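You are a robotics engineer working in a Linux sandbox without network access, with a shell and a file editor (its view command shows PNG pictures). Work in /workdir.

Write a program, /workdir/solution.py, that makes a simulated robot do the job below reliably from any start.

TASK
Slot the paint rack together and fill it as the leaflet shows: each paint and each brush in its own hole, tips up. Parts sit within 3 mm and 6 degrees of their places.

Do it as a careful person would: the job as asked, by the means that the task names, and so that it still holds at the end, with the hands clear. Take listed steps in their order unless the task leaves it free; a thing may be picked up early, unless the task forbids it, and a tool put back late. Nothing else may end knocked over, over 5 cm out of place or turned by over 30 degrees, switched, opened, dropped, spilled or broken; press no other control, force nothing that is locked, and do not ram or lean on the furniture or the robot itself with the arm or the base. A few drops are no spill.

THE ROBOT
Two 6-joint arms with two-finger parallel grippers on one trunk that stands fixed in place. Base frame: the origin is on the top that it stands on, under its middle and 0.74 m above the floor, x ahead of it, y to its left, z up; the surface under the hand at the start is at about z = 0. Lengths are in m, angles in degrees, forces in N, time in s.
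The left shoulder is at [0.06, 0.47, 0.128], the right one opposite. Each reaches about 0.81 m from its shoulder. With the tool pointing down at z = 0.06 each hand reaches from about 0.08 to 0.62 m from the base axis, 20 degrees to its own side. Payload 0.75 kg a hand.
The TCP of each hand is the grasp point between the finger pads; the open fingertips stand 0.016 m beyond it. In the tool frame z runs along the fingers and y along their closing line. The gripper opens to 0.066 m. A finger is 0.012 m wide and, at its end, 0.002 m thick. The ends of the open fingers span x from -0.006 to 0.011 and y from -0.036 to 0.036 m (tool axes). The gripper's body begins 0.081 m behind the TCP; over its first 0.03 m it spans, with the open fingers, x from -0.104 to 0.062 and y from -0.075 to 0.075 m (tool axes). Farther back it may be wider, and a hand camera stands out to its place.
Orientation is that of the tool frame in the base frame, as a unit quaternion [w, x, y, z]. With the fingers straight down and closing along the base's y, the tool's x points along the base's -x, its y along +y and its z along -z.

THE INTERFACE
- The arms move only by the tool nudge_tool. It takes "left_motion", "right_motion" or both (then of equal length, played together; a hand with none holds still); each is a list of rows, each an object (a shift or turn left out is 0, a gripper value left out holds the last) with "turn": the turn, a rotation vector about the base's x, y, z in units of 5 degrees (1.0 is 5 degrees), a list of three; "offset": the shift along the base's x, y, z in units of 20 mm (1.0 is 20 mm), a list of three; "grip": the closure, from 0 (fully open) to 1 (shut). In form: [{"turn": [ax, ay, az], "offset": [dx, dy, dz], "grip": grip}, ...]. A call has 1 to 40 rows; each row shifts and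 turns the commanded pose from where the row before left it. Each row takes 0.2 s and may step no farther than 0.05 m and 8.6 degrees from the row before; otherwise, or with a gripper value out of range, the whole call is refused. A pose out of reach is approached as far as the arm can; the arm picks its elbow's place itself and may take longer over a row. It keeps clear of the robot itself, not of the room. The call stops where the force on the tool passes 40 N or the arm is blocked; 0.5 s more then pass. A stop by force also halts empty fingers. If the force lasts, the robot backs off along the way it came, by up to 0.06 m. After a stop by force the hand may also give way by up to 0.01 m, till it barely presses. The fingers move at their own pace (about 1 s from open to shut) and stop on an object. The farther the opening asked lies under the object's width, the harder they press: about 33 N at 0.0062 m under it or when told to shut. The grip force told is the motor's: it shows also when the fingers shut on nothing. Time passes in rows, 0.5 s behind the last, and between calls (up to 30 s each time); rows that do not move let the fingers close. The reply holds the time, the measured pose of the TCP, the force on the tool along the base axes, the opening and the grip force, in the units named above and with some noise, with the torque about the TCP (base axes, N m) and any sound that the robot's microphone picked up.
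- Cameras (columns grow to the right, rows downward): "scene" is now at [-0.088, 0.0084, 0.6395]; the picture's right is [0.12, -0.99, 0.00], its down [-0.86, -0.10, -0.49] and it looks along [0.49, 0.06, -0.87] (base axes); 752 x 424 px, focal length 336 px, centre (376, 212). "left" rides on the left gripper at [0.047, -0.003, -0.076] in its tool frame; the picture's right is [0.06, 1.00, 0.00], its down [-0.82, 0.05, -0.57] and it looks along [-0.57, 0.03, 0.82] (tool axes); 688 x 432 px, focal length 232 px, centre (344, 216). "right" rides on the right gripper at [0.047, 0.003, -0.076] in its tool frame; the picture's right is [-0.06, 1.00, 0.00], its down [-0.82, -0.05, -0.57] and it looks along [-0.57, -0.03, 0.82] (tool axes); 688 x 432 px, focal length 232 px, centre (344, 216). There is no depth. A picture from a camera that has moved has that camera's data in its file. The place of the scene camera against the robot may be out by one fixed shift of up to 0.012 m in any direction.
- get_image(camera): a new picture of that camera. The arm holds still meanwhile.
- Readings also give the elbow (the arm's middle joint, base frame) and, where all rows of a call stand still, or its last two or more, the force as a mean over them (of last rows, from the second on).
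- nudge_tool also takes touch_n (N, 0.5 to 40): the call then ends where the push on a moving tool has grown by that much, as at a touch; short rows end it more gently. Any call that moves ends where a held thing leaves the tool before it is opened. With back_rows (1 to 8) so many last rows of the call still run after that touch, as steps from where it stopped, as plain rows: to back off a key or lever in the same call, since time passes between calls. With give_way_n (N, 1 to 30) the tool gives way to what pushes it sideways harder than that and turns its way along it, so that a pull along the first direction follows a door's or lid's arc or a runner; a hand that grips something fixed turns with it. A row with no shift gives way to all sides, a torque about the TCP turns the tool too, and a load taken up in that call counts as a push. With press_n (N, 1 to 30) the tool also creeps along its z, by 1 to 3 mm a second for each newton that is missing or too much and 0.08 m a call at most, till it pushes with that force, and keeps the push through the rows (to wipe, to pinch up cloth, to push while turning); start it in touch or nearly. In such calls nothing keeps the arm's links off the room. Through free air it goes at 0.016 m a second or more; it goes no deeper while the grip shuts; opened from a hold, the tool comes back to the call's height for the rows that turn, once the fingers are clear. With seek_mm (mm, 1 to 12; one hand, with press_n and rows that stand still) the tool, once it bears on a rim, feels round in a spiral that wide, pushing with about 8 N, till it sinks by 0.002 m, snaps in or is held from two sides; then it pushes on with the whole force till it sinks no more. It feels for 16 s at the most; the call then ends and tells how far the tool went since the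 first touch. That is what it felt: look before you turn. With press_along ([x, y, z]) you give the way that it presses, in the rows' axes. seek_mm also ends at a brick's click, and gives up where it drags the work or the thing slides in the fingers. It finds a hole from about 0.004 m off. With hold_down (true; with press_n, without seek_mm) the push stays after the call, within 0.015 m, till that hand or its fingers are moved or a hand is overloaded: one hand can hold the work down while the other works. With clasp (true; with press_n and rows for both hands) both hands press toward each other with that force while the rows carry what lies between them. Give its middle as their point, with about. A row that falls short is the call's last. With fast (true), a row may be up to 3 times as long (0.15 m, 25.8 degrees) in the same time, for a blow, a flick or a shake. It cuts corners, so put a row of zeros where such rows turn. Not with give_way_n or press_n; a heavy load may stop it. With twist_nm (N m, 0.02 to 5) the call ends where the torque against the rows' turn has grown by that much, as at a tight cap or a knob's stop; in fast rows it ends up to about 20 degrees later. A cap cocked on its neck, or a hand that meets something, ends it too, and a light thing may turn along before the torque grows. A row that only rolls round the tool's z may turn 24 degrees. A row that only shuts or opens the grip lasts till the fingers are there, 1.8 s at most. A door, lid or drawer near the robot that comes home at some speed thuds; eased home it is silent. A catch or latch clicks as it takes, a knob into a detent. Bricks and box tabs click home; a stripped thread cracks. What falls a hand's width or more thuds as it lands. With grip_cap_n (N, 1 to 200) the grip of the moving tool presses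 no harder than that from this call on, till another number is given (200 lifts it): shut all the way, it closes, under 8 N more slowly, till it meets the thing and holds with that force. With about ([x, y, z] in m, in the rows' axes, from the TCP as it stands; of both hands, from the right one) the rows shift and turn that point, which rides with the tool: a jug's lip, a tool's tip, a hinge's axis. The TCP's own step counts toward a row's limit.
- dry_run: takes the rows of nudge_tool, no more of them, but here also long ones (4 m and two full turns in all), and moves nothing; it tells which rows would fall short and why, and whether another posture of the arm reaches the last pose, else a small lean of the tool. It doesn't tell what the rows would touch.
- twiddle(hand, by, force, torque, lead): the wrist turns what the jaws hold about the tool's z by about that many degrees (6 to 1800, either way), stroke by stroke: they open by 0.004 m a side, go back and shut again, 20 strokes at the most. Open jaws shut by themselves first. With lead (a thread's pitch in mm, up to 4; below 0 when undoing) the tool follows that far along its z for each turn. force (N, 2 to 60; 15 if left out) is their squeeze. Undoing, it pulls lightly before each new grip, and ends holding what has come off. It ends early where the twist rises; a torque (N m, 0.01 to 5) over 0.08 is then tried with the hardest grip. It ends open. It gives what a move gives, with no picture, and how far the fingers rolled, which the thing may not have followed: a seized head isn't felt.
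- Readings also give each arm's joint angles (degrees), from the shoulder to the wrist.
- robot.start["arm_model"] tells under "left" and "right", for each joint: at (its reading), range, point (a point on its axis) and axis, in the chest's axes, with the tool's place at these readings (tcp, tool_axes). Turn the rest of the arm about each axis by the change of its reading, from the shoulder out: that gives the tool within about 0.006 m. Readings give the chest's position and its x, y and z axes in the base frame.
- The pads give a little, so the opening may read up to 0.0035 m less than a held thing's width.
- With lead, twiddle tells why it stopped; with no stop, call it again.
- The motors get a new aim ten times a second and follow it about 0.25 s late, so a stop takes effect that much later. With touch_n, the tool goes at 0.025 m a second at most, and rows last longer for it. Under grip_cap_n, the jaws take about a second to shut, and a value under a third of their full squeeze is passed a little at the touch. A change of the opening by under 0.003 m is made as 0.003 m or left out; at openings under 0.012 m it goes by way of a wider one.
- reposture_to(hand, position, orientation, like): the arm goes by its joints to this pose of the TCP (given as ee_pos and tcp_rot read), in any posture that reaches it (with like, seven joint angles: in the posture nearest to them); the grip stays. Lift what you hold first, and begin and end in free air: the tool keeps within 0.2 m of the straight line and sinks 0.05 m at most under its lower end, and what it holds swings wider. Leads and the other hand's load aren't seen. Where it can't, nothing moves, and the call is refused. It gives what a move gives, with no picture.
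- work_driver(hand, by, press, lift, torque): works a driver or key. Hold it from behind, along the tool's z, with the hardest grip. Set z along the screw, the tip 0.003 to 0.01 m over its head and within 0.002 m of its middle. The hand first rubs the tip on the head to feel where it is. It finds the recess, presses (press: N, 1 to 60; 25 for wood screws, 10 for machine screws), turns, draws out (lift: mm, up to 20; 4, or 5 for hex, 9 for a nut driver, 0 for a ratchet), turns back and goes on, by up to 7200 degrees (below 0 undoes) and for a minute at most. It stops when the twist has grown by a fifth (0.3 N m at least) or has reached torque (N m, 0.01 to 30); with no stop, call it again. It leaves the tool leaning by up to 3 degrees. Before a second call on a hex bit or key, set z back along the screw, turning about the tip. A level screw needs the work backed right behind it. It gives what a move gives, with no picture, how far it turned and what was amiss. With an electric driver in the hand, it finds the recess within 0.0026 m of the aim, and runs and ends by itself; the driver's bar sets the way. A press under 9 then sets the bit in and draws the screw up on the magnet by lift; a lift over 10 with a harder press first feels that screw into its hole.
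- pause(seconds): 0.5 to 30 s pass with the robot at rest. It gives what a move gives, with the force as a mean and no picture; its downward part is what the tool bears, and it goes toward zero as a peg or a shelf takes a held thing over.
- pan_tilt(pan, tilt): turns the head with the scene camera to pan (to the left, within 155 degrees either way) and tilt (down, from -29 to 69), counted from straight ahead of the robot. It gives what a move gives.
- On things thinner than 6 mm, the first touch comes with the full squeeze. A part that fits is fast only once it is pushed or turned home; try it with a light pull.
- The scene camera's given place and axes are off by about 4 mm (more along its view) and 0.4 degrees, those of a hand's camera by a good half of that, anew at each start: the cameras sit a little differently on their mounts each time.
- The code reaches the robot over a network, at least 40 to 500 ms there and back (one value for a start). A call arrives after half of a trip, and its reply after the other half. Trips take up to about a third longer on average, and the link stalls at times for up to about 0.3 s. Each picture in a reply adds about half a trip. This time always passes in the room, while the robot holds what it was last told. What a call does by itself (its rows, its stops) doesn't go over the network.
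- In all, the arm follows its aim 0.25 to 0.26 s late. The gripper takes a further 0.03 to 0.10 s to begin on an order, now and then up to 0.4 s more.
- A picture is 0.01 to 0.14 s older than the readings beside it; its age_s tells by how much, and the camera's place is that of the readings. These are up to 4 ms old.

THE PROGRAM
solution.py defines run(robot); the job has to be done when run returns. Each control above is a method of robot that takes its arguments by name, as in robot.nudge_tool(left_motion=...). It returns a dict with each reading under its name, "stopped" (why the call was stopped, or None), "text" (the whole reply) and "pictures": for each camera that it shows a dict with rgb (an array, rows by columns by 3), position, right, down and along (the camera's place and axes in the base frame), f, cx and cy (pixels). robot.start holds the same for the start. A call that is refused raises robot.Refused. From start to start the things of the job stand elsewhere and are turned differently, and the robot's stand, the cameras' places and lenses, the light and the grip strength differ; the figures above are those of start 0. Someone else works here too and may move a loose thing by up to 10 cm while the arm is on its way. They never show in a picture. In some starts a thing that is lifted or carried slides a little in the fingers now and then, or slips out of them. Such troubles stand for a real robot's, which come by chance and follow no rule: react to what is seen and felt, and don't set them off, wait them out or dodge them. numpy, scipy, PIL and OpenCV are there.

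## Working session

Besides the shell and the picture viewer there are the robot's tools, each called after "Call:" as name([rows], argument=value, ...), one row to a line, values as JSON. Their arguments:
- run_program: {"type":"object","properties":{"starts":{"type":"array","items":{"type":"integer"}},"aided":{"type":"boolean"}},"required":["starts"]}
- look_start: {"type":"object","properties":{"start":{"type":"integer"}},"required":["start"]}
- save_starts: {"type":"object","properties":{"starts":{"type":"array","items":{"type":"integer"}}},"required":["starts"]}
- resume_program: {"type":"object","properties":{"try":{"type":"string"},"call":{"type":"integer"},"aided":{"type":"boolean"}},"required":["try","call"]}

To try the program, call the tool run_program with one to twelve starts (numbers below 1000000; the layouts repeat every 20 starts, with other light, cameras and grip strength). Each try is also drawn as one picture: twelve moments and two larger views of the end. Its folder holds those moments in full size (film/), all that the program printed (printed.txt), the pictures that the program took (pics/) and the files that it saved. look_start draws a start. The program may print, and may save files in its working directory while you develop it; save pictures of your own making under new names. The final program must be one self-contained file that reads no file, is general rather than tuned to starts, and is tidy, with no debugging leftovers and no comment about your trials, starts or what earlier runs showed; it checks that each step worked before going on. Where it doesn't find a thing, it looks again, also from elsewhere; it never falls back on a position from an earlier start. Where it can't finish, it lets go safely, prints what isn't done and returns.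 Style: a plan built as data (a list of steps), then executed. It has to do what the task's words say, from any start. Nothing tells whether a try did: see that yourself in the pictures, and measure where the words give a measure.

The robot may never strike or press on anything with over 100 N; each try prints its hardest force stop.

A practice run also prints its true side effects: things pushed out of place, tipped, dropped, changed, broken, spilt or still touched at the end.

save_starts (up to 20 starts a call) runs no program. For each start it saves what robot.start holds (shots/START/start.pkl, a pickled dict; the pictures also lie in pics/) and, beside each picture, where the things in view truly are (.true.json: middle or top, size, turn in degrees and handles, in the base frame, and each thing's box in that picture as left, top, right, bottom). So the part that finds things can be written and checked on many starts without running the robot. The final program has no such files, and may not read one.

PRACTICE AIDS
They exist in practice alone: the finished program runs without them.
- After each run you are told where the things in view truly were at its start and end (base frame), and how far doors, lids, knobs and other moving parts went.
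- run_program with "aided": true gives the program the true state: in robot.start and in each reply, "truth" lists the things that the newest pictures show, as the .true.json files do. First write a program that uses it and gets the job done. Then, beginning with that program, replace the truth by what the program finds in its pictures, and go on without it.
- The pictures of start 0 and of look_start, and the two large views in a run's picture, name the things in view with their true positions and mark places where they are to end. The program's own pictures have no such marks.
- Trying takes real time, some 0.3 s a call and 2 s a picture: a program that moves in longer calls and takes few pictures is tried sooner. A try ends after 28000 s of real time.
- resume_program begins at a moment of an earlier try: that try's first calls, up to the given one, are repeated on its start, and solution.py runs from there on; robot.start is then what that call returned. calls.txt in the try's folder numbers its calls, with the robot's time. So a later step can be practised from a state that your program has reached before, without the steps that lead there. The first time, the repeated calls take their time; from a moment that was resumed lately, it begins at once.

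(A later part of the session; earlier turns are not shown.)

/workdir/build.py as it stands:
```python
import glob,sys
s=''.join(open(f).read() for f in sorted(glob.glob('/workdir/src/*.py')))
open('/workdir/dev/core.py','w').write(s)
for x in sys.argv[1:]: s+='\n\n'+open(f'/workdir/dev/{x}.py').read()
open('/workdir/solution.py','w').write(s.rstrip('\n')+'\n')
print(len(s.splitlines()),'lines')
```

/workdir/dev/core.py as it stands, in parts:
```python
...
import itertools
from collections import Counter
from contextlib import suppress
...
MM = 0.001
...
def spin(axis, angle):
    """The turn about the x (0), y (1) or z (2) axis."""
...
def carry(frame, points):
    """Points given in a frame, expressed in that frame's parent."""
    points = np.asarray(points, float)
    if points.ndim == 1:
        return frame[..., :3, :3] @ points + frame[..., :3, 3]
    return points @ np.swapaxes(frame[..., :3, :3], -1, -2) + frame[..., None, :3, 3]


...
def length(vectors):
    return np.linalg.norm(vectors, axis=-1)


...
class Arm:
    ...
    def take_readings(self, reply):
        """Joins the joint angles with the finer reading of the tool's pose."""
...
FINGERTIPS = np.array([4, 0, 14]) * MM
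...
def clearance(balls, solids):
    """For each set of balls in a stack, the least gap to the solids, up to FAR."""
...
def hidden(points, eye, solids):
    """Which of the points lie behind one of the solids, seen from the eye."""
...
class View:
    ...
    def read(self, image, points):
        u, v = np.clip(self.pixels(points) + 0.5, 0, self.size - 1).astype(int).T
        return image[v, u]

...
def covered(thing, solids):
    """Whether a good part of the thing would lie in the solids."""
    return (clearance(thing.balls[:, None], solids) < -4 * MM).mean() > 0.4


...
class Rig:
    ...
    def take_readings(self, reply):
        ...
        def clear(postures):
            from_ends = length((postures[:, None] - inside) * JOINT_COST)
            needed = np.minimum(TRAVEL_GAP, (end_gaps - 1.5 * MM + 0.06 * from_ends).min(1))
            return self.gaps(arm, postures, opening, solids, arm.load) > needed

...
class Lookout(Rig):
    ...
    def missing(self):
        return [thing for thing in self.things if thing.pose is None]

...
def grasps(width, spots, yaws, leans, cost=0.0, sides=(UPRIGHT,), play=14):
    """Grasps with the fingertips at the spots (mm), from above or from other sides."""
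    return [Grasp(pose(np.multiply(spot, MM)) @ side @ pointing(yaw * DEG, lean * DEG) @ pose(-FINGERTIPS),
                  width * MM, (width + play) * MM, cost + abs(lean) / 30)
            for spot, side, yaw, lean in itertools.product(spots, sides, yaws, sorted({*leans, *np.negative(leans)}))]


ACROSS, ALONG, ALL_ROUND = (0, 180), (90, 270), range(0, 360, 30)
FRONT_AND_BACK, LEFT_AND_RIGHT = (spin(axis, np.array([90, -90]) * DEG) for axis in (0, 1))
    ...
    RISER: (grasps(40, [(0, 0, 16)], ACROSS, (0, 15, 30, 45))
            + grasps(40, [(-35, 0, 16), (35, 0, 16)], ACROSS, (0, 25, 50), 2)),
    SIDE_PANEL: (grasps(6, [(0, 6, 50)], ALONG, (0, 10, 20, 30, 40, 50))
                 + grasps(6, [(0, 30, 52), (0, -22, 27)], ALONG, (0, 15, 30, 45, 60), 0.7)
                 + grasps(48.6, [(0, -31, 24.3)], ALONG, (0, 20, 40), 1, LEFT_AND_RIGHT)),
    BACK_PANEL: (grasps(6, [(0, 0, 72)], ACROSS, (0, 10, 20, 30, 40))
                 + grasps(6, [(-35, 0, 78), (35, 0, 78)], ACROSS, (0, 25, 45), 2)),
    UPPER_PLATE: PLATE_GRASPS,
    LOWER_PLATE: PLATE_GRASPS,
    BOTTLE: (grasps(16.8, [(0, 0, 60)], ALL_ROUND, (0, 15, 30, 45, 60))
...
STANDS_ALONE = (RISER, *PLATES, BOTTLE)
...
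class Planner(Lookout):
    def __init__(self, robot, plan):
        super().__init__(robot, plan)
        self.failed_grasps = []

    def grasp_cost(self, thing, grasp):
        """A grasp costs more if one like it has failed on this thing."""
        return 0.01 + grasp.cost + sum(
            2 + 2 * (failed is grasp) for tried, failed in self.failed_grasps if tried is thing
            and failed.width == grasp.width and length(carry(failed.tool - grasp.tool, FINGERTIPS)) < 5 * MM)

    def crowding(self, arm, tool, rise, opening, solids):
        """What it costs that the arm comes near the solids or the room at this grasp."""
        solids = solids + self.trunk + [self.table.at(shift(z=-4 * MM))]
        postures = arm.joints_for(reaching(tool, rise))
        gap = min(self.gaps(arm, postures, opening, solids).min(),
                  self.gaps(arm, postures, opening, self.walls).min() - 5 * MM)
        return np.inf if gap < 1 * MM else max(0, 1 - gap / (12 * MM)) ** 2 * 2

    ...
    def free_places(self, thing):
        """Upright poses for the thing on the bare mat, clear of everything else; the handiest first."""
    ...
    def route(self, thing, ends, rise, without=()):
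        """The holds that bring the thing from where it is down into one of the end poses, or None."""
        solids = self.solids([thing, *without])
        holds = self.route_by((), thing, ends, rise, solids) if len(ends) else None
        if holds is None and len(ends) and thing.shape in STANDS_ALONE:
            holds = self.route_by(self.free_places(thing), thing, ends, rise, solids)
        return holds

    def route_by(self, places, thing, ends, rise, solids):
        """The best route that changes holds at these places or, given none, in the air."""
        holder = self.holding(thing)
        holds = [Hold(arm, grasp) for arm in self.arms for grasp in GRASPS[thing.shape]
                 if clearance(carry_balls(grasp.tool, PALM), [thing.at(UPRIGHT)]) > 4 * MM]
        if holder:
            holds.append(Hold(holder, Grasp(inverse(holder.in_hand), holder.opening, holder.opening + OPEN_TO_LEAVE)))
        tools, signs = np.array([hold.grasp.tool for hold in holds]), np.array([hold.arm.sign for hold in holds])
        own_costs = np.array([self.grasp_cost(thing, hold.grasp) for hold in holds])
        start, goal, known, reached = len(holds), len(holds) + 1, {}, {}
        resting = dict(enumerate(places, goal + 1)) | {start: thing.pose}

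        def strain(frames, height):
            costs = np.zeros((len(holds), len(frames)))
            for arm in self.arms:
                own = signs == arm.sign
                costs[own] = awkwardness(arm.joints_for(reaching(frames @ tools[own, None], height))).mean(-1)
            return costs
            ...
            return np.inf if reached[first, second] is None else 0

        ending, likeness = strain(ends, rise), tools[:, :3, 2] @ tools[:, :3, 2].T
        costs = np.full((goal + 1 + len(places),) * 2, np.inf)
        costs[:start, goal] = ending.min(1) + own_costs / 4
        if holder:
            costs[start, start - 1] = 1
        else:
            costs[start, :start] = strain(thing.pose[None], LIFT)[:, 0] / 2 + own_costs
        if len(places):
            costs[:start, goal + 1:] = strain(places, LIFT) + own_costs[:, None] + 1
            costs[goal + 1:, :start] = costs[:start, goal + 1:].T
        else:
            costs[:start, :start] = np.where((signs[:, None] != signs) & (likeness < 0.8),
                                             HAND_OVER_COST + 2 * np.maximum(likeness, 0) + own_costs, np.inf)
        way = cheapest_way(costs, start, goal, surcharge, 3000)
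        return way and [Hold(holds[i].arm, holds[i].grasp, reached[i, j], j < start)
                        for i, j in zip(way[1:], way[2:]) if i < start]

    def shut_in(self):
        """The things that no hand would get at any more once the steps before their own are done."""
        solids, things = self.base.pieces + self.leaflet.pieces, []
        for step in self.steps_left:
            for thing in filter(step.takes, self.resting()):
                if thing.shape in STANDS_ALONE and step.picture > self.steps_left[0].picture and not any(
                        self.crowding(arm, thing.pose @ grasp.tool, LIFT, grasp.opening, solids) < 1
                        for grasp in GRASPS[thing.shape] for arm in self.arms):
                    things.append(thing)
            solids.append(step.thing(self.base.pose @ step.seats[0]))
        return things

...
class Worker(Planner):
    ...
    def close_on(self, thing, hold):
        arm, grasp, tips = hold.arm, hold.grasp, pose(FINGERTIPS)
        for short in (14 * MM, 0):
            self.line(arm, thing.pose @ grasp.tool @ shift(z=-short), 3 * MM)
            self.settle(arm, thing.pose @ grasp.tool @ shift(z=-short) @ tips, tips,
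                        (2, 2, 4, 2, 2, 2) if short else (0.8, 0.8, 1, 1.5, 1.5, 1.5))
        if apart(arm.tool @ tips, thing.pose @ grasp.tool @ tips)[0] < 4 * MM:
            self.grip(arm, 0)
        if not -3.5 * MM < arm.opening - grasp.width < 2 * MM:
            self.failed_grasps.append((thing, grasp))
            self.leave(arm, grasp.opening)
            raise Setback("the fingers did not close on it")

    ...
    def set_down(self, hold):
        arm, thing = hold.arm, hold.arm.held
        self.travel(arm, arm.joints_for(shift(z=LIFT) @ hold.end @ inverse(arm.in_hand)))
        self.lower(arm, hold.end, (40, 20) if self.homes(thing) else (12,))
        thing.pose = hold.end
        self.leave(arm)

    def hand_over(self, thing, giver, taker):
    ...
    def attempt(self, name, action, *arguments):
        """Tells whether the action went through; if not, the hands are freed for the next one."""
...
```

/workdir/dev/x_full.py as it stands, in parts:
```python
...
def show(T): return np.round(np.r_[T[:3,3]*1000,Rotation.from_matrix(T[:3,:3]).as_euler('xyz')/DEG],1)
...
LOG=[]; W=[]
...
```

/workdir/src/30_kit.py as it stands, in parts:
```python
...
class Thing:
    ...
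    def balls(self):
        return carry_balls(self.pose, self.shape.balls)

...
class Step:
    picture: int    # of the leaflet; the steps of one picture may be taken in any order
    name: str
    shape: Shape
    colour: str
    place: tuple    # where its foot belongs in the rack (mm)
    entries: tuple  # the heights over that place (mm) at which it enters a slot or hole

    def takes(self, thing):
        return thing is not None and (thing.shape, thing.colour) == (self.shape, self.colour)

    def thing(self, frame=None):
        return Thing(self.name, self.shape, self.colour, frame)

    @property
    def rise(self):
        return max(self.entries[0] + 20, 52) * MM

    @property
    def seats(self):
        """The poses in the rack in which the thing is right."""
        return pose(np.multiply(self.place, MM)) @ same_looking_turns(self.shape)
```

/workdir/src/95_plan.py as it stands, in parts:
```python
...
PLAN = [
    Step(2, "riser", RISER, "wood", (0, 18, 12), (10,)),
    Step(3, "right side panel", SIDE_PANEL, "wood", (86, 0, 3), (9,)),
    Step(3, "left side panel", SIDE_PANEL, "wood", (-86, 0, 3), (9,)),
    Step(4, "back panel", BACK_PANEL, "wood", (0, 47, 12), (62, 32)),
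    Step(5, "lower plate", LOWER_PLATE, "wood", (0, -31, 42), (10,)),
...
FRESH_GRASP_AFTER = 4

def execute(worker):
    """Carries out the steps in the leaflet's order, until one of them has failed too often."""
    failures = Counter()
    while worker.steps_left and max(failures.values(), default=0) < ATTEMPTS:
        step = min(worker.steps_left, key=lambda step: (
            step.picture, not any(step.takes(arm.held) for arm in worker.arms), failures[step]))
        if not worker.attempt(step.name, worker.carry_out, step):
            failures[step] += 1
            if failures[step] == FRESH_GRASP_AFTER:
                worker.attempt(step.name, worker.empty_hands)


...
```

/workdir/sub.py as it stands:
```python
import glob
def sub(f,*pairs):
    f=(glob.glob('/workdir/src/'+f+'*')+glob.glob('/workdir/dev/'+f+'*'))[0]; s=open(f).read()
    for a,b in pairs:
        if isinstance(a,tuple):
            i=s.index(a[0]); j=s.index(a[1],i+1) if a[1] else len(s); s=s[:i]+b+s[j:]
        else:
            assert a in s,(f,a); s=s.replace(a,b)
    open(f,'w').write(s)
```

```bash
cd /workdir && export OMP_NUM_THREADS=1 && python3 - <<'E'
from sub import sub
sub('30',("    picture: int    # of the leaflet; the steps of one picture may be taken in any order\n",""))
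sub('60',
('''    """Whether a good part of the thing would lie in the solids."""
    return (clearance(thing.balls[:, None], solids) < -4 * MM).mean() > 0.4
''','''    """Whether a good part of the thing would lie in or under the solids."""
    return ((clearance(thing.balls[:, None], solids) < -4 * MM).mean() > 0.45
            or hidden(thing.balls[:, :3], thing.middle + Z, solids).mean() > 0.7)
'''))
sub('80',
("""            + grasps(40, [(-35, 0, 16), (35, 0, 16)], ACROSS, (0, 25, 50), 2)),
""","""            + grasps(40, [(-35, 0, 16), (35, 0, 16)], ACROSS, (0, 25, 50), 2)
            + grasps(40, [(x, 0, 14) for x in (-35, 0, 35)], ACROSS, (0, 25, 50), 2, [spin(0, np.pi)])
            + grasps(30, [(x, 0, 15) for x in (-35, 0, 35)], ACROSS, (0, 25, 50), 2, FRONT_AND_BACK)),
"""),
("""                 + grasps(6, [(-35, 0, 78), (35, 0, 78)], ACROSS, (0, 25, 45), 2)),
""","""                 + grasps(6, [(-35, 0, 78), (35, 0, 78)], ACROSS, (0, 25, 45), 2)
                 + grasps(8.5, [(-93.75, 0, 24), (93.75, 0, 24)], ALONG, (0, 15), 3, FRONT_AND_BACK)),
"""))
sub('85',
(("        self.failed_grasps = []","    def crowding"),'''        self.failed_grasps = defaultdict(list)

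    def doubt(self, thing, grasp):
        """What it costs that grasps like this one have failed on the thing."""
        return sum(4 + 2 * (failed is grasp) for failed in self.failed_grasps[thing]
                   if failed.width == grasp.width and length(carry(failed.tool - grasp.tool, FINGERTIPS)) < 5 * MM)

'''),
(("        solids = self.solids([thing, *without])","    def route_by"),'''        if not len(ends):
            return None
        solids = self.solids([thing, *without])
        holds = self.route_by((), thing, ends, rise, solids)
        if thing.shape in STANDS_ALONE and (holds is None or self.doubt(thing, holds[0].grasp)):
            return self.route_by(self.free_places(thing), thing, ends, rise, solids) or holds
        return holds

'''),
("        own_costs = np.array([self.grasp_cost(thing, hold.grasp) for hold in holds])\n","        own_costs, doubts = np.array([(hold.grasp.cost + 0.01, self.doubt(thing, hold.grasp)) for hold in holds]).T\n"),
("[:, 0] / 2 + own_costs\n","[:, 0] / 2 + own_costs + doubts\n"),
("2 * np.maximum(likeness, 0) + own_costs, np.inf)","2 * np.maximum(likeness, 0) + own_costs + doubts, np.inf)"),
("step.picture > self.steps_left[0].picture","step is not self.steps_left[0]"))
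sub('90',("self.failed_grasps.append((thing, grasp))","self.failed_grasps[thing].append(grasp)"),
("        thing.pose = hold.end\n","        thing.pose = hold.end\n        self.failed_grasps[thing].clear()\n"))
sub('00',("import Counter","import defaultdict"))
import re
s=open('src/95_plan.py').read(); s=re.sub(r'Step\(\d, ','Step(',s); open('src/95_plan.py','w').write(s)
sub('95',(("def execute(",None),'''def execute(worker, step):
    """Tries a step until it is done or has failed too often; tells which."""
    for count in range(1, ATTEMPTS + 1):
        if worker.attempt(step.name, worker.carry_out, step):
            return True
        if count == FRESH_GRASP_AFTER:
            worker.attempt(step.name, worker.empty_hands)
    return False


def run(robot):
    worker = Worker(robot, PLAN)
    done = (any(worker.attempt("looking round", worker.first_survey) for _ in range(ATTEMPTS))
            and all(execute(worker, step) for step in PLAN))
    any(worker.attempt("clearing the hands", worker.empty_hands) for _ in range(ATTEMPTS))
    if done:
        worker.attempt("last look", worker.check_rack)
    else:
        print("Not done:", ", ".join(step.name for step in worker.steps_left))
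'''))
E
cat > dev/x_drop.py <<'E'
# practice only: lets chosen things fall out of the fingers once, in a chosen phase
import os
START=int(os.getcwd().split('start')[-1])
exec(open('/workdir/dev/drops.txt').read())
TODO=dict(DROPS.get(START,{}))
_W2=Worker
class Worker(_W2):
    def drop(s,phase):
        for a in s.arms:
            k=s.steps_left[0].name.split()[0] if s.steps_left else ''
            if a.held and TODO.get(k)==phase:
                del TODO[k]; print('DROP',k,phase,s.robot.n,show(a.held.pose)); m=a.side+'_motion'
                s.robot.nudge_tool(**{m:[dict(grip=max(0,1-(a.opening+.022)/.066)),{},{}]}); s.take_readings(s.robot.nudge_tool(**{m:[dict(grip=1)]}))
    def look(s,*a):
        if len(a)==2 and a[1] is None: s.drop('lift')
        if len(a)==2 and a[1] is not None: s.drop('over')
        return _W2.look(s,*a)
    def follow(s,a,P,opening=None):
        k=s.steps_left[0].name.split()[0] if s.steps_left else ''
        if a.held and TODO.get(k)=='way' and sys._getframe(1).f_code.co_name=='travel':
            i=len(P)//2; _W2.follow(s,a,P[:i],opening); s.drop('way'); P=P[i:]
        _W2.follow(s,a,P,opening)
    def identify(s,V):
        M=s.missing()+list(s.strayed); _W2.identify(s,V)
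        if len(M)<5:
            for t in M:
                k='side' if 'side' in t.name else t.name.split()[0]; c={tuple(x['centre']):(x['yaw'],x['tilt']) for v in V for x in LOG[v.id]['truth'] or [] if k in x['name']}
                print('  TRUE',k,c)
import sys
_ex=execute
def execute(w,step):
    global ATTEMPTS
    if not TODO and STOP_EARLY: return False
    ATTEMPTS=4
    if not _ex(w,step):
        print('GAVE UP',step.name)
        if step.shape.profile is None: return False
        w.attempt('x',w.empty_hands); w.steps_left.remove(step); w.things=[t for t in w.things if t.pose is not None]
    return True
E
cat > dev/drops.txt <<'E'
STOP_EARLY=True
R=lambda ph:{k:ph for k in 'black grey white yellow brown green orange teal'.split()}
DROPS={40:dict(riser='lift',right='lift',left='way',back='lift'),41:dict(riser='way',right='way',left='lift',back='way'),43:dict(riser='over',right='over',back='over'),
44:dict(back='way'),42:{**R('lift'),'lower':'way','upper':'way'},46:R('way'),49:R('over'),51:dict(left='over',lower='over',upper='over')}
E
python3 build.py x_full x_drop && python3 dev/randplan.py 'range(0,20)'
```

```text
2104 lines
0  | 1  | 2  | 3  | 4  | 5 upper:_ | 6  | 7 right:> | 8  | 9 left:> | 10 right:> | 11  | 12  | 13  | 14  | 15  | 16  | 17 upper:_ | 18  | 19 right:>
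```

Call:
run_program(starts=[40,41,42,43,44,46,49,51], aided=true)

```text
start 40: the program ran to its end; ended at 1352 s after 639 calls; force stops 0; side effects: none; picture: runs/024_start40/film.png
truly, at the start (base frame, m): slotted rack base middle [0.267, -0.019, 0.011], turned -87.0 degrees; riser block middle [0.022, -0.143, 0.015], turned 64.0 degrees; stepped side panel middle [0.315, 0.213, 0.046], turned -166.0 degrees; stepped side panel middle [0.274, 0.203, 0.046], turned -166.0 degrees; notched back panel middle [0.356, 0.223, 0.055], turned -76.0 degrees; upper hole plate middle [0.426, -0.127, 0.003], turned 84.0 degrees; lower hole plate middle [0.357, -0.342, 0.017], turned 53.0 degrees; black paint dropper middle [0.261, 0.363, 0.04], turned -143.0 degrees; grey paint dropper middle [0.115, -0.094, 0.04], turned -83.0 degrees; white paint dropper middle [0.466, 0.004, 0.04], turned 92.0 degrees; yellow paint dropper middle [0.089, 0.286, 0.04], turned 84.0 degrees; brown paint dropper middle [0.397, 0.027, 0.04], turned -99.0 degrees; green paint dropper middle [0.131, 0.186, 0.04], turned 13.0 degrees; short orange brush middle [0.493, -0.339, 0.074], turned -113.0 degrees; short teal brush middle [0.514, -0.291, 0.074], turned -113.0 degrees; ribbed parts rest middle [0.331, -0.27, 0.007], turned -90.0 degrees
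truly, at the end (base frame, m): slotted rack base middle [0.268, -0.018, 0.011], turned -87.0 degrees; riser block middle [0.286, -0.018, 0.027], turned -87.0 degrees; stepped side panel middle [0.273, -0.104, 0.043], turned -87.0 degrees; stepped side panel middle [0.271, 0.135, 0.041], turned -127.0 degrees; notched back panel middle [0.355, 0.223, 0.055], turned -76.0 degrees; upper hole plate middle [0.426, -0.127, 0.003], turned 84.0 degrees; lower hole plate middle [0.357, -0.342, 0.017], turned 53.0 degrees; black paint dropper middle [0.261, 0.363, 0.04], turned -143.0 degrees; grey paint dropper middle [0.158, -0.067, 0.012], turned -73.0 degrees; white paint dropper middle [0.466, 0.004, 0.04], turned 92.0 degrees; yellow paint dropper middle [0.089, 0.286, 0.04], turned 84.0 degrees; brown paint dropper middle [0.397, 0.027, 0.04], turned -99.0 degrees; green paint dropper middle [0.131, 0.186, 0.04], turned 13.0 degrees; short orange brush middle [0.493, -0.339, 0.074], turned -113.0 degrees; short teal brush middle [0.514, -0.291, 0.074], turned -113.0 degrees; ribbed parts rest middle [0.331, -0.27, 0.007], turned -90.0 degrees

start 41: the program ran to its end; ended at 897 s after 438 calls; force stops 0; side effects: none; picture: runs/024_start41/film.png
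truly, at the start (base frame, m): slotted rack base middle [0.166, 0.026, 0.011], turned -73.0 degrees; riser block middle [0.207, -0.278, 0.015], turned 174.0 degrees; stepped side panel middle [0.421, 0.308, 0.046], turned 155.0 degrees; stepped side panel middle [0.383, 0.326, 0.046], turned 155.0 degrees; notched back panel middle [0.459, 0.29, 0.055], turned -115.0 degrees; upper hole plate middle [0.367, -0.255, 0.015], turned 80.0 degrees; lower hole plate middle [0.62, -0.362, 0.003], turned -108.0 degrees; black paint dropper middle [0.328, 0.028, 0.04], turned -25.0 degrees; grey paint dropper middle [0.293, 0.409, 0.04], turned 88.0 degrees; white paint dropper middle [0.302, 0.242, 0.04], turned 58.0 degrees; yellow paint dropper middle [0.274, 0.189, 0.04], turned 177.0 degrees; brown paint dropper middle [0.384, 0.039, 0.04], turned -136.0 degrees; green paint dropper middle [0.439, 0.092, 0.04], turned -130.0 degrees; short orange brush middle [0.498, -0.306, 0.074], turned -103.0 degrees; short teal brush middle [0.51, -0.255, 0.074], turned -103.0 degrees; ribbed parts rest middle [0.386, -0.217, 0.007], turned -93.0 degrees
truly, at the end (base frame, m): slotted rack base middle [0.166, 0.026, 0.011], turned -73.0 degrees; riser block middle [0.183, 0.031, 0.027], turned 107.0 degrees; stepped side panel middle [0.421, 0.308, 0.046], turned 155.0 degrees; stepped side panel middle [0.383, 0.326, 0.046], turned 155.0 degrees; notched back panel middle [0.459, 0.29, 0.055], turned -115.0 degrees; upper hole plate middle [0.367, -0.255, 0.015], turned 80.0 degrees; lower hole plate middle [0.62, -0.362, 0.003], turned -108.0 degrees; black paint dropper middle [0.328, 0.028, 0.04], turned -25.0 degrees; grey paint dropper middle [0.293, 0.409, 0.04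], turned 88.0 degrees; white paint dropper middle [0.302, 0.242, 0.04], turned 58.0 degrees; yellow paint dropper middle [0.274, 0.189, 0.04], turned 177.0 degrees; brown paint dropper middle [0.384, 0.039, 0.04], turned -136.0 degrees; green paint dropper middle [0.439, 0.092, 0.04], turned -130.0 degrees; short orange brush middle [0.498, -0.306, 0.074], turned -103.0 degrees; short teal brush middle [0.51, -0.255, 0.074], turned -103.0 degrees; slotted parts holder middle [0.421, 0.308, 0.013], turned -115.0 degrees

start 42: the program ran to its end; ended at 3249 s after 1926 calls; force stops 0; side effects: none; picture: runs/024_start42/film.png
truly, at the start (base frame, m): slotted rack base middle [0.207, 0.018, 0.011], turned -64.0 degrees; riser block middle [0.041, -0.182, 0.015], turned 19.0 degrees; stepped side panel middle [0.34, 0.275, 0.046], turned -178.0 degrees; stepped side panel middle [0.298, 0.274, 0.046], turned -178.0 degrees; notched back panel middle [0.382, 0.277, 0.055], turned -88.0 degrees; upper hole plate middle [0.368, -0.227, 0.01], turned 89.0 degrees; lower hole plate middle [0.21, -0.286, 0.012], turned -69.0 degrees; black paint dropper middle [0.339, 0.136, 0.04], turned -90.0 degrees; grey paint dropper middle [-0.001, 0.185, 0.04], turned 9.0 degrees; white paint dropper middle [0.349, 0.031, 0.04], turned 167.0 degrees; yellow paint dropper middle [0.226, 0.411, 0.04], turned -41.0 degrees; brown paint dropper middle [0.174, 0.27, 0.04], turned 11.0 degrees; green paint dropper middle [0.382, -0.04, 0.04], turned 29.0 degrees; short orange brush middle [0.437, -0.296, 0.074], turned -109.0 degrees; short teal brush middle [0.454, -0.247, 0.074], turned -109.0 degrees; ribbed parts rest middle [0.281, -0.22, 0.007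], turned -90.0 degrees
truly, at the end (base frame, m): slotted rack base middle [0.208, 0.017, 0.011], turned -64.0 degrees; riser block middle [0.224, 0.026, 0.027], turned -64.0 degrees; stepped side panel middle [0.246, -0.06, 0.043], turned -64.0 degrees; stepped side panel middle [0.17, 0.095, 0.043], turned -64.0 degrees; notched back panel middle [0.251, 0.038, 0.062], turned -64.0 degrees; upper hole plate middle [0.225, 0.025, 0.077], turned -64.0 degrees; lower hole plate middle [0.18, 0.005, 0.045], turned -64.0 degrees; black paint dropper middle [0.199, 0.08, 0.082], turned 41.0 degrees; grey paint dropper middle [0.216, 0.044, 0.082], turned -174.0 degrees; white paint dropper middle [0.234, 0.008, 0.082], turned 130.0 degrees; yellow paint dropper middle [0.251, -0.028, 0.082], turned 18.0 degrees; brown paint dropper middle [0.171, 0.022, 0.052], turned -48.0 degrees; green paint dropper middle [0.189, -0.014, 0.052], turned -163.0 degrees; short orange brush middle [0.154, 0.061, 0.078], turned -35.0 degrees; short teal brush middle [0.207, -0.047, 0.078], turned -79.0 degrees; slotted parts holder middle [0.34, 0.275, 0.013], turned -88.0 degrees

start 43: the program ran to its end; ended at 387 s after 185 calls; force stops 0; side effects: none; picture: runs/024_start43/film.png
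truly, at the start (base frame, m): slotted rack base middle [0.264, -0.024, 0.011], turned -93.0 degrees; riser block middle [0.142, -0.259, 0.015], turned 22.0 degrees; stepped side panel middle [0.388, 0.266, 0.046], turned 166.0 degrees; stepped side panel middle [0.348, 0.276, 0.046], turned 166.0 degrees; notched back panel middle [0.429, 0.255, 0.055], turned -104.0 degrees; upper hole plate middle [0.388, -0.276, 0.017], turned -102.0 degrees; lower hole plate middle [0.284, -0.316, 0.012], turned 79.0 degrees; black paint dropper middle [0.378, 0.013, 0.04], turned -33.0 degrees; grey paint dropper middle [0.431, 0.029, 0.04], turned -70.0 degrees; white paint dropper middle [0.097, 0.35, 0.04], turned -27.0 degrees; yellow paint dropper middle [0.353, 0.123, 0.04], turned -96.0 degrees; brown paint dropper middle [0.02, 0.077, 0.04], turned 156.0 degrees; green paint dropper middle [0.434, -0.125, 0.04], turned -97.0 degrees; short orange brush middle [0.499, -0.339, 0.074], turned -98.0 degrees; short teal brush middle [0.506, -0.287, 0.074], turned -98.0 degrees; ribbed parts rest middle [0.35, -0.269, 0.007], turned -102.0 degrees
truly, at the end (base frame, m): slotted rack base middle [0.263, -0.024, 0.011], turned -93.0 degrees; riser block middle [0.299, -0.025, 0.032], turned 87.0 degrees; stepped side panel middle [0.388, 0.266, 0.046], turned 166.0 degrees; stepped side panel middle [0.348, 0.276, 0.046], turned 166.0 degrees; notched back panel middle [0.429, 0.255, 0.055], turned -104.0 degrees; upper hole plate middle [0.388, -0.276, 0.017], turned -102.0 degrees; lower hole plate middle [0.284, -0.316, 0.012], turned 79.0 degrees; black paint dropper middle [0.378, 0.013, 0.04], turned -33.0 degrees; grey paint dropper middle [0.431, 0.029, 0.04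], turned -70.0 degrees; white paint dropper middle [0.097, 0.35, 0.04], turned -27.0 degrees; yellow paint dropper middle [0.353, 0.123, 0.04], turned -96.0 degrees; brown paint dropper middle [0.02, 0.077, 0.04], turned 156.0 degrees; green paint dropper middle [0.434, -0.125, 0.04], turned -97.0 degrees; short orange brush middle [0.499, -0.339, 0.074], turned -98.0 degrees; short teal brush middle [0.506, -0.287, 0.074], turned -98.0 degrees; slotted parts holder middle [0.388, 0.266, 0.013], turned -104.0 degrees

start 44: the program ran to its end; ended at 781 s after 412 calls; force stops 0; side effects: none; picture: runs/024_start44/film.png
truly, at the start (base frame, m): slotted rack base middle [0.296, -0.025, 0.011], turned -90.0 degrees; riser block middle [0.165, -0.223, 0.015], turned 21.0 degrees; stepped side panel middle [0.382, 0.216, 0.046], turned 169.0 degrees; stepped side panel middle [0.34, 0.224, 0.046], turned 169.0 degrees; notched back panel middle [0.423, 0.208, 0.055], turned -101.0 degrees; upper hole plate middle [0.405, -0.089, 0.003], turned -93.0 degrees; lower hole plate middle [0.282, -0.387, 0.014], turned -15.0 degrees; black paint dropper middle [0.448, 0.04, 0.04], turned 83.0 degrees; grey paint dropper middle [0.263, 0.361, 0.04], turned -116.0 degrees; white paint dropper middle [0.398, 0.055, 0.04], turned -141.0 degrees; yellow paint dropper middle [0.064, 0.327, 0.04], turned 108.0 degrees; brown paint dropper middle [0.202, 0.132, 0.04], turned 27.0 degrees; green paint dropper middle [0.232, 0.283, 0.04], turned 27.0 degrees; short orange brush middle [0.498, -0.318, 0.074], turned -93.0 degrees; short teal brush middle [0.5, -0.266, 0.074], turned -93.0 degrees; slotted parts holder middle [0.382, 0.216, 0.013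], turned -101.0 degrees
truly, at the end (base frame, m): slotted rack base middle [0.297, -0.024, 0.011], turned -90.0 degrees; riser block middle [0.315, -0.024, 0.027], turned 90.0 degrees; stepped side panel middle [0.298, -0.112, 0.043], turned -90.0 degrees; stepped side panel middle [0.298, 0.061, 0.043], turned -90.0 degrees; notched back panel middle [0.36, -0.059, 0.036], turned -2.0 degrees; upper hole plate middle [0.405, -0.089, 0.003], turned -93.0 degrees; lower hole plate middle [0.282, -0.387, 0.014], turned -15.0 degrees; black paint dropper middle [0.448, 0.04, 0.04], turned 83.0 degrees; grey paint dropper middle [0.263, 0.361, 0.04], turned -116.0 degrees; white paint dropper middle [0.398, 0.055, 0.04], turned -141.0 degrees; yellow paint dropper middle [0.064, 0.327, 0.04], turned 108.0 degrees; brown paint dropper middle [0.202, 0.132, 0.04], turned 27.0 degrees; green paint dropper middle [0.232, 0.283, 0.04], turned 27.0 degrees; short orange brush middle [0.498, -0.318, 0.074], turned -93.0 degrees; short teal brush middle [0.5, -0.266, 0.074], turned -93.0 degrees; ribbed parts rest middle [0.38, -0.322, 0.007], turned -99.0 degrees

start 46: the program ran to its end; ended at 2752 s after 1625 calls; force stops 0; side effects: none; picture: runs/024_start46/film.png
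truly, at the start (base frame, m): slotted rack base middle [0.377, 0.03, 0.011], turned -87.0 degrees; riser block middle [0.129, -0.106, 0.015], turned -109.0 degrees; stepped side panel middle [0.433, 0.237, 0.046], turned -176.0 degrees; stepped side panel middle [0.391, 0.234, 0.046], turned -176.0 degrees; notched back panel middle [0.475, 0.24, 0.055], turned -86.0 degrees; upper hole plate middle [0.429, -0.212, 0.017], turned -58.0 degrees; lower hole plate middle [0.327, -0.247, 0.012], turned 122.0 degrees; black paint dropper middle [0.317, 0.197, 0.04], turned 5.0 degrees; grey paint dropper middle [0.412, 0.385, 0.04], turned -120.0 degrees; white paint dropper middle [0.175, 0.21, 0.04], turned -172.0 degrees; yellow paint dropper middle [0.241, 0.197, 0.04], turned 137.0 degrees; brown paint dropper middle [0.159, 0.289, 0.04], turned 93.0 degrees; green paint dropper middle [0.192, 0.059, 0.04], turned -57.0 degrees; short orange brush middle [0.615, -0.269, 0.074], turned -64.0 degrees; short teal brush middle [0.593, -0.222, 0.074], turned -64.0 degrees; ribbed parts rest middle [0.396, -0.233, 0.007], turned -58.0 degrees
truly, at the end (base frame, m): slotted rack base middle [0.377, 0.03, 0.011], turned -87.0 degrees; riser block middle [0.395, 0.031, 0.027], turned -87.0 degrees; stepped side panel middle [0.373, 0.116, 0.043], turned -87.0 degrees; stepped side panel middle [0.382, -0.056, 0.043], turned -87.0 degrees; notched back panel middle [0.424, 0.033, 0.062], turned -87.0 degrees; upper hole plate middle [0.396, 0.031, 0.077], turned -87.0 degrees; lower hole plate middle [0.347, 0.029, 0.045], turned -87.0 degrees; black paint dropper middle [0.392, 0.092, 0.082], turned 86.0 degrees; grey paint dropper middle [0.482, 0.101, 0.012],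 turned -147.0 degrees; white paint dropper middle [0.397, 0.012, 0.082], turned -119.0 degrees; yellow paint dropper middle [0.398, -0.029, 0.082], turned 93.0 degrees; brown paint dropper middle [0.346, 0.049, 0.052], turned -159.0 degrees; green paint dropper middle [0.348, 0.009, 0.052], turned 146.0 degrees; short orange brush middle [0.345, 0.087, 0.078], turned 60.0 degrees; short teal brush middle [0.352, -0.031, 0.078], turned 30.0 degrees; slotted parts holder middle [0.433, 0.237, 0.013], turned -86.0 degrees

start 49: the program ran to its end; ended at 3637 s after 1979 calls; force stops 0; side effects: none; picture: runs/024_start49/film.png
truly, at the start (base frame, m): slotted rack base middle [0.331, 0.026, 0.011], turned 105.0 degrees; riser block middle [-0.014, -0.12, 0.015], turned -33.0 degrees; stepped side panel middle [0.329, 0.267, 0.046], turned -179.0 degrees; stepped side panel middle [0.287, 0.266, 0.046], turned -179.0 degrees; notched back panel middle [0.371, 0.268, 0.055], turned -89.0 degrees; upper hole plate middle [0.208, -0.251, 0.017], turned -93.0 degrees; lower hole plate middle [0.13, -0.247, 0.017], turned -93.0 degrees; black paint dropper middle [0.079, 0.179, 0.04], turned -52.0 degrees; grey paint dropper middle [0.146, 0.215, 0.04], turned -103.0 degrees; white paint dropper middle [0.24, 0.367, 0.04], turned 74.0 degrees; yellow paint dropper middle [0.201, 0.072, 0.04], turned -153.0 degrees; brown paint dropper middle [0.018, 0.237, 0.04], turned 25.0 degrees; green paint dropper middle [0.432, 0.329, 0.04], turned 97.0 degrees; short orange brush middle [0.389, -0.331, 0.074], turned -104.0 degrees; short teal brush middle [0.401, -0.28, 0.074], turned -104.0 degrees; leaflet middle [0.543, 0.026, 0.133], turned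 -91.0 degrees
truly, at the end (base frame, m): slotted rack base middle [0.332, 0.027, 0.011], turned 106.0 degrees; riser block middle [0.315, 0.022, 0.027], turned 106.0 degrees; stepped side panel middle [0.309, 0.11, 0.043], turned 106.0 degrees; stepped side panel middle [0.355, -0.056, 0.043], turned 106.0 degrees; notched back panel middle [0.286, 0.014, 0.062], turned -74.0 degrees; upper hole plate middle [0.315, 0.022, 0.077], turned 105.0 degrees; lower hole plate middle [0.362, 0.036, 0.045], turned 105.0 degrees; black paint dropper middle [0.331, -0.035, 0.082], turned 97.0 degrees; grey paint dropper middle [0.32, 0.004, 0.082], turned 13.0 degrees; white paint dropper middle [0.309, 0.042, 0.082], turned -64.0 degrees; yellow paint dropper middle [0.298, 0.081, 0.082], turned -166.0 degrees; brown paint dropper middle [0.366, 0.016, 0.052], turned -178.0 degrees; green paint dropper middle [0.357, 0.055, 0.052], turned -130.0 degrees; short orange brush middle [0.38, -0.024, 0.078], turned -73.0 degrees; short teal brush middle [0.348, 0.094, 0.078], turned -60.0 degrees; brush stand block middle [0.394, -0.306, 0.02], turned -14.0 degrees

start 51: the program ran to its end; ended at 761 s after 357 calls; force stops 0; side effects: none; picture: runs/024_start51/film.png
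truly, at the start (base frame, m): slotted rack base middle [0.259, 0.054, 0.011], turned 83.0 degrees; riser block middle [0.218, -0.293, 0.015], turned 93.0 degrees; stepped side panel middle [0.347, 0.268, 0.046], turned -175.0 degrees; stepped side panel middle [0.305, 0.264, 0.046], turned -175.0 degrees; notched back panel middle [0.389, 0.272, 0.055], turned -85.0 degrees; upper hole plate middle [0.37, -0.249, 0.017], turned -87.0 degrees; lower hole plate middle [0.292, -0.253, 0.017], turned -87.0 degrees; black paint dropper middle [0.448, 0.084, 0.04], turned -120.0 degrees; grey paint dropper middle [0.541, 0.315, 0.04], turned 177.0 degrees; white paint dropper middle [0.388, 0.119, 0.04], turned -82.0 degrees; yellow paint dropper middle [0.188, 0.217, 0.04], turned -13.0 degrees; brown paint dropper middle [0.21, 0.409, 0.04], turned -37.0 degrees; green paint dropper middle [0.373, -0.034, 0.04], turned -19.0 degrees; short orange brush middle [0.509, -0.259, 0.074], turned -102.0 degrees; short teal brush middle [0.52, -0.208, 0.074], turned -102.0 degrees; ribbed parts rest middle [0.331, -0.251, 0.007], turned -87.0 degrees
truly, at the end (base frame, m): slotted rack base middle [0.259, 0.054, 0.011], turned 83.0 degrees; riser block middle [0.241, 0.057, 0.027], turned -97.0 degrees; stepped side panel middle [0.27, 0.139, 0.043], turned 83.0 degrees; stepped side panel middle [0.248, -0.031, 0.043], turned 83.0 degrees; notched back panel middle [0.388, 0.272, 0.055], turned -85.0 degrees; upper hole plate middle [0.37, -0.249, 0.017], turned -87.0 degrees; lower hole plate middle [0.292, -0.253, 0.017], turned -87.0 degrees; black paint dropper middle [0.448, 0.084, 0.04], turned -120.0 degrees; grey paint dropper middle [0.541, 0.315, 0.04],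 turned 177.0 degrees; white paint dropper middle [0.388, 0.119, 0.04], turned -82.0 degrees; yellow paint dropper middle [0.188, 0.217, 0.04], turned -13.0 degrees; brown paint dropper middle [0.21, 0.409, 0.04], turned -37.0 degrees; green paint dropper middle [0.373, -0.034, 0.04], turned -19.0 degrees; short orange brush middle [0.509, -0.259, 0.074], turned -102.0 degrees; short teal brush middle [0.52, -0.208, 0.074], turned -102.0 degrees; slotted parts holder middle [0.346, 0.268, 0.013], turned -85.0 degrees
```

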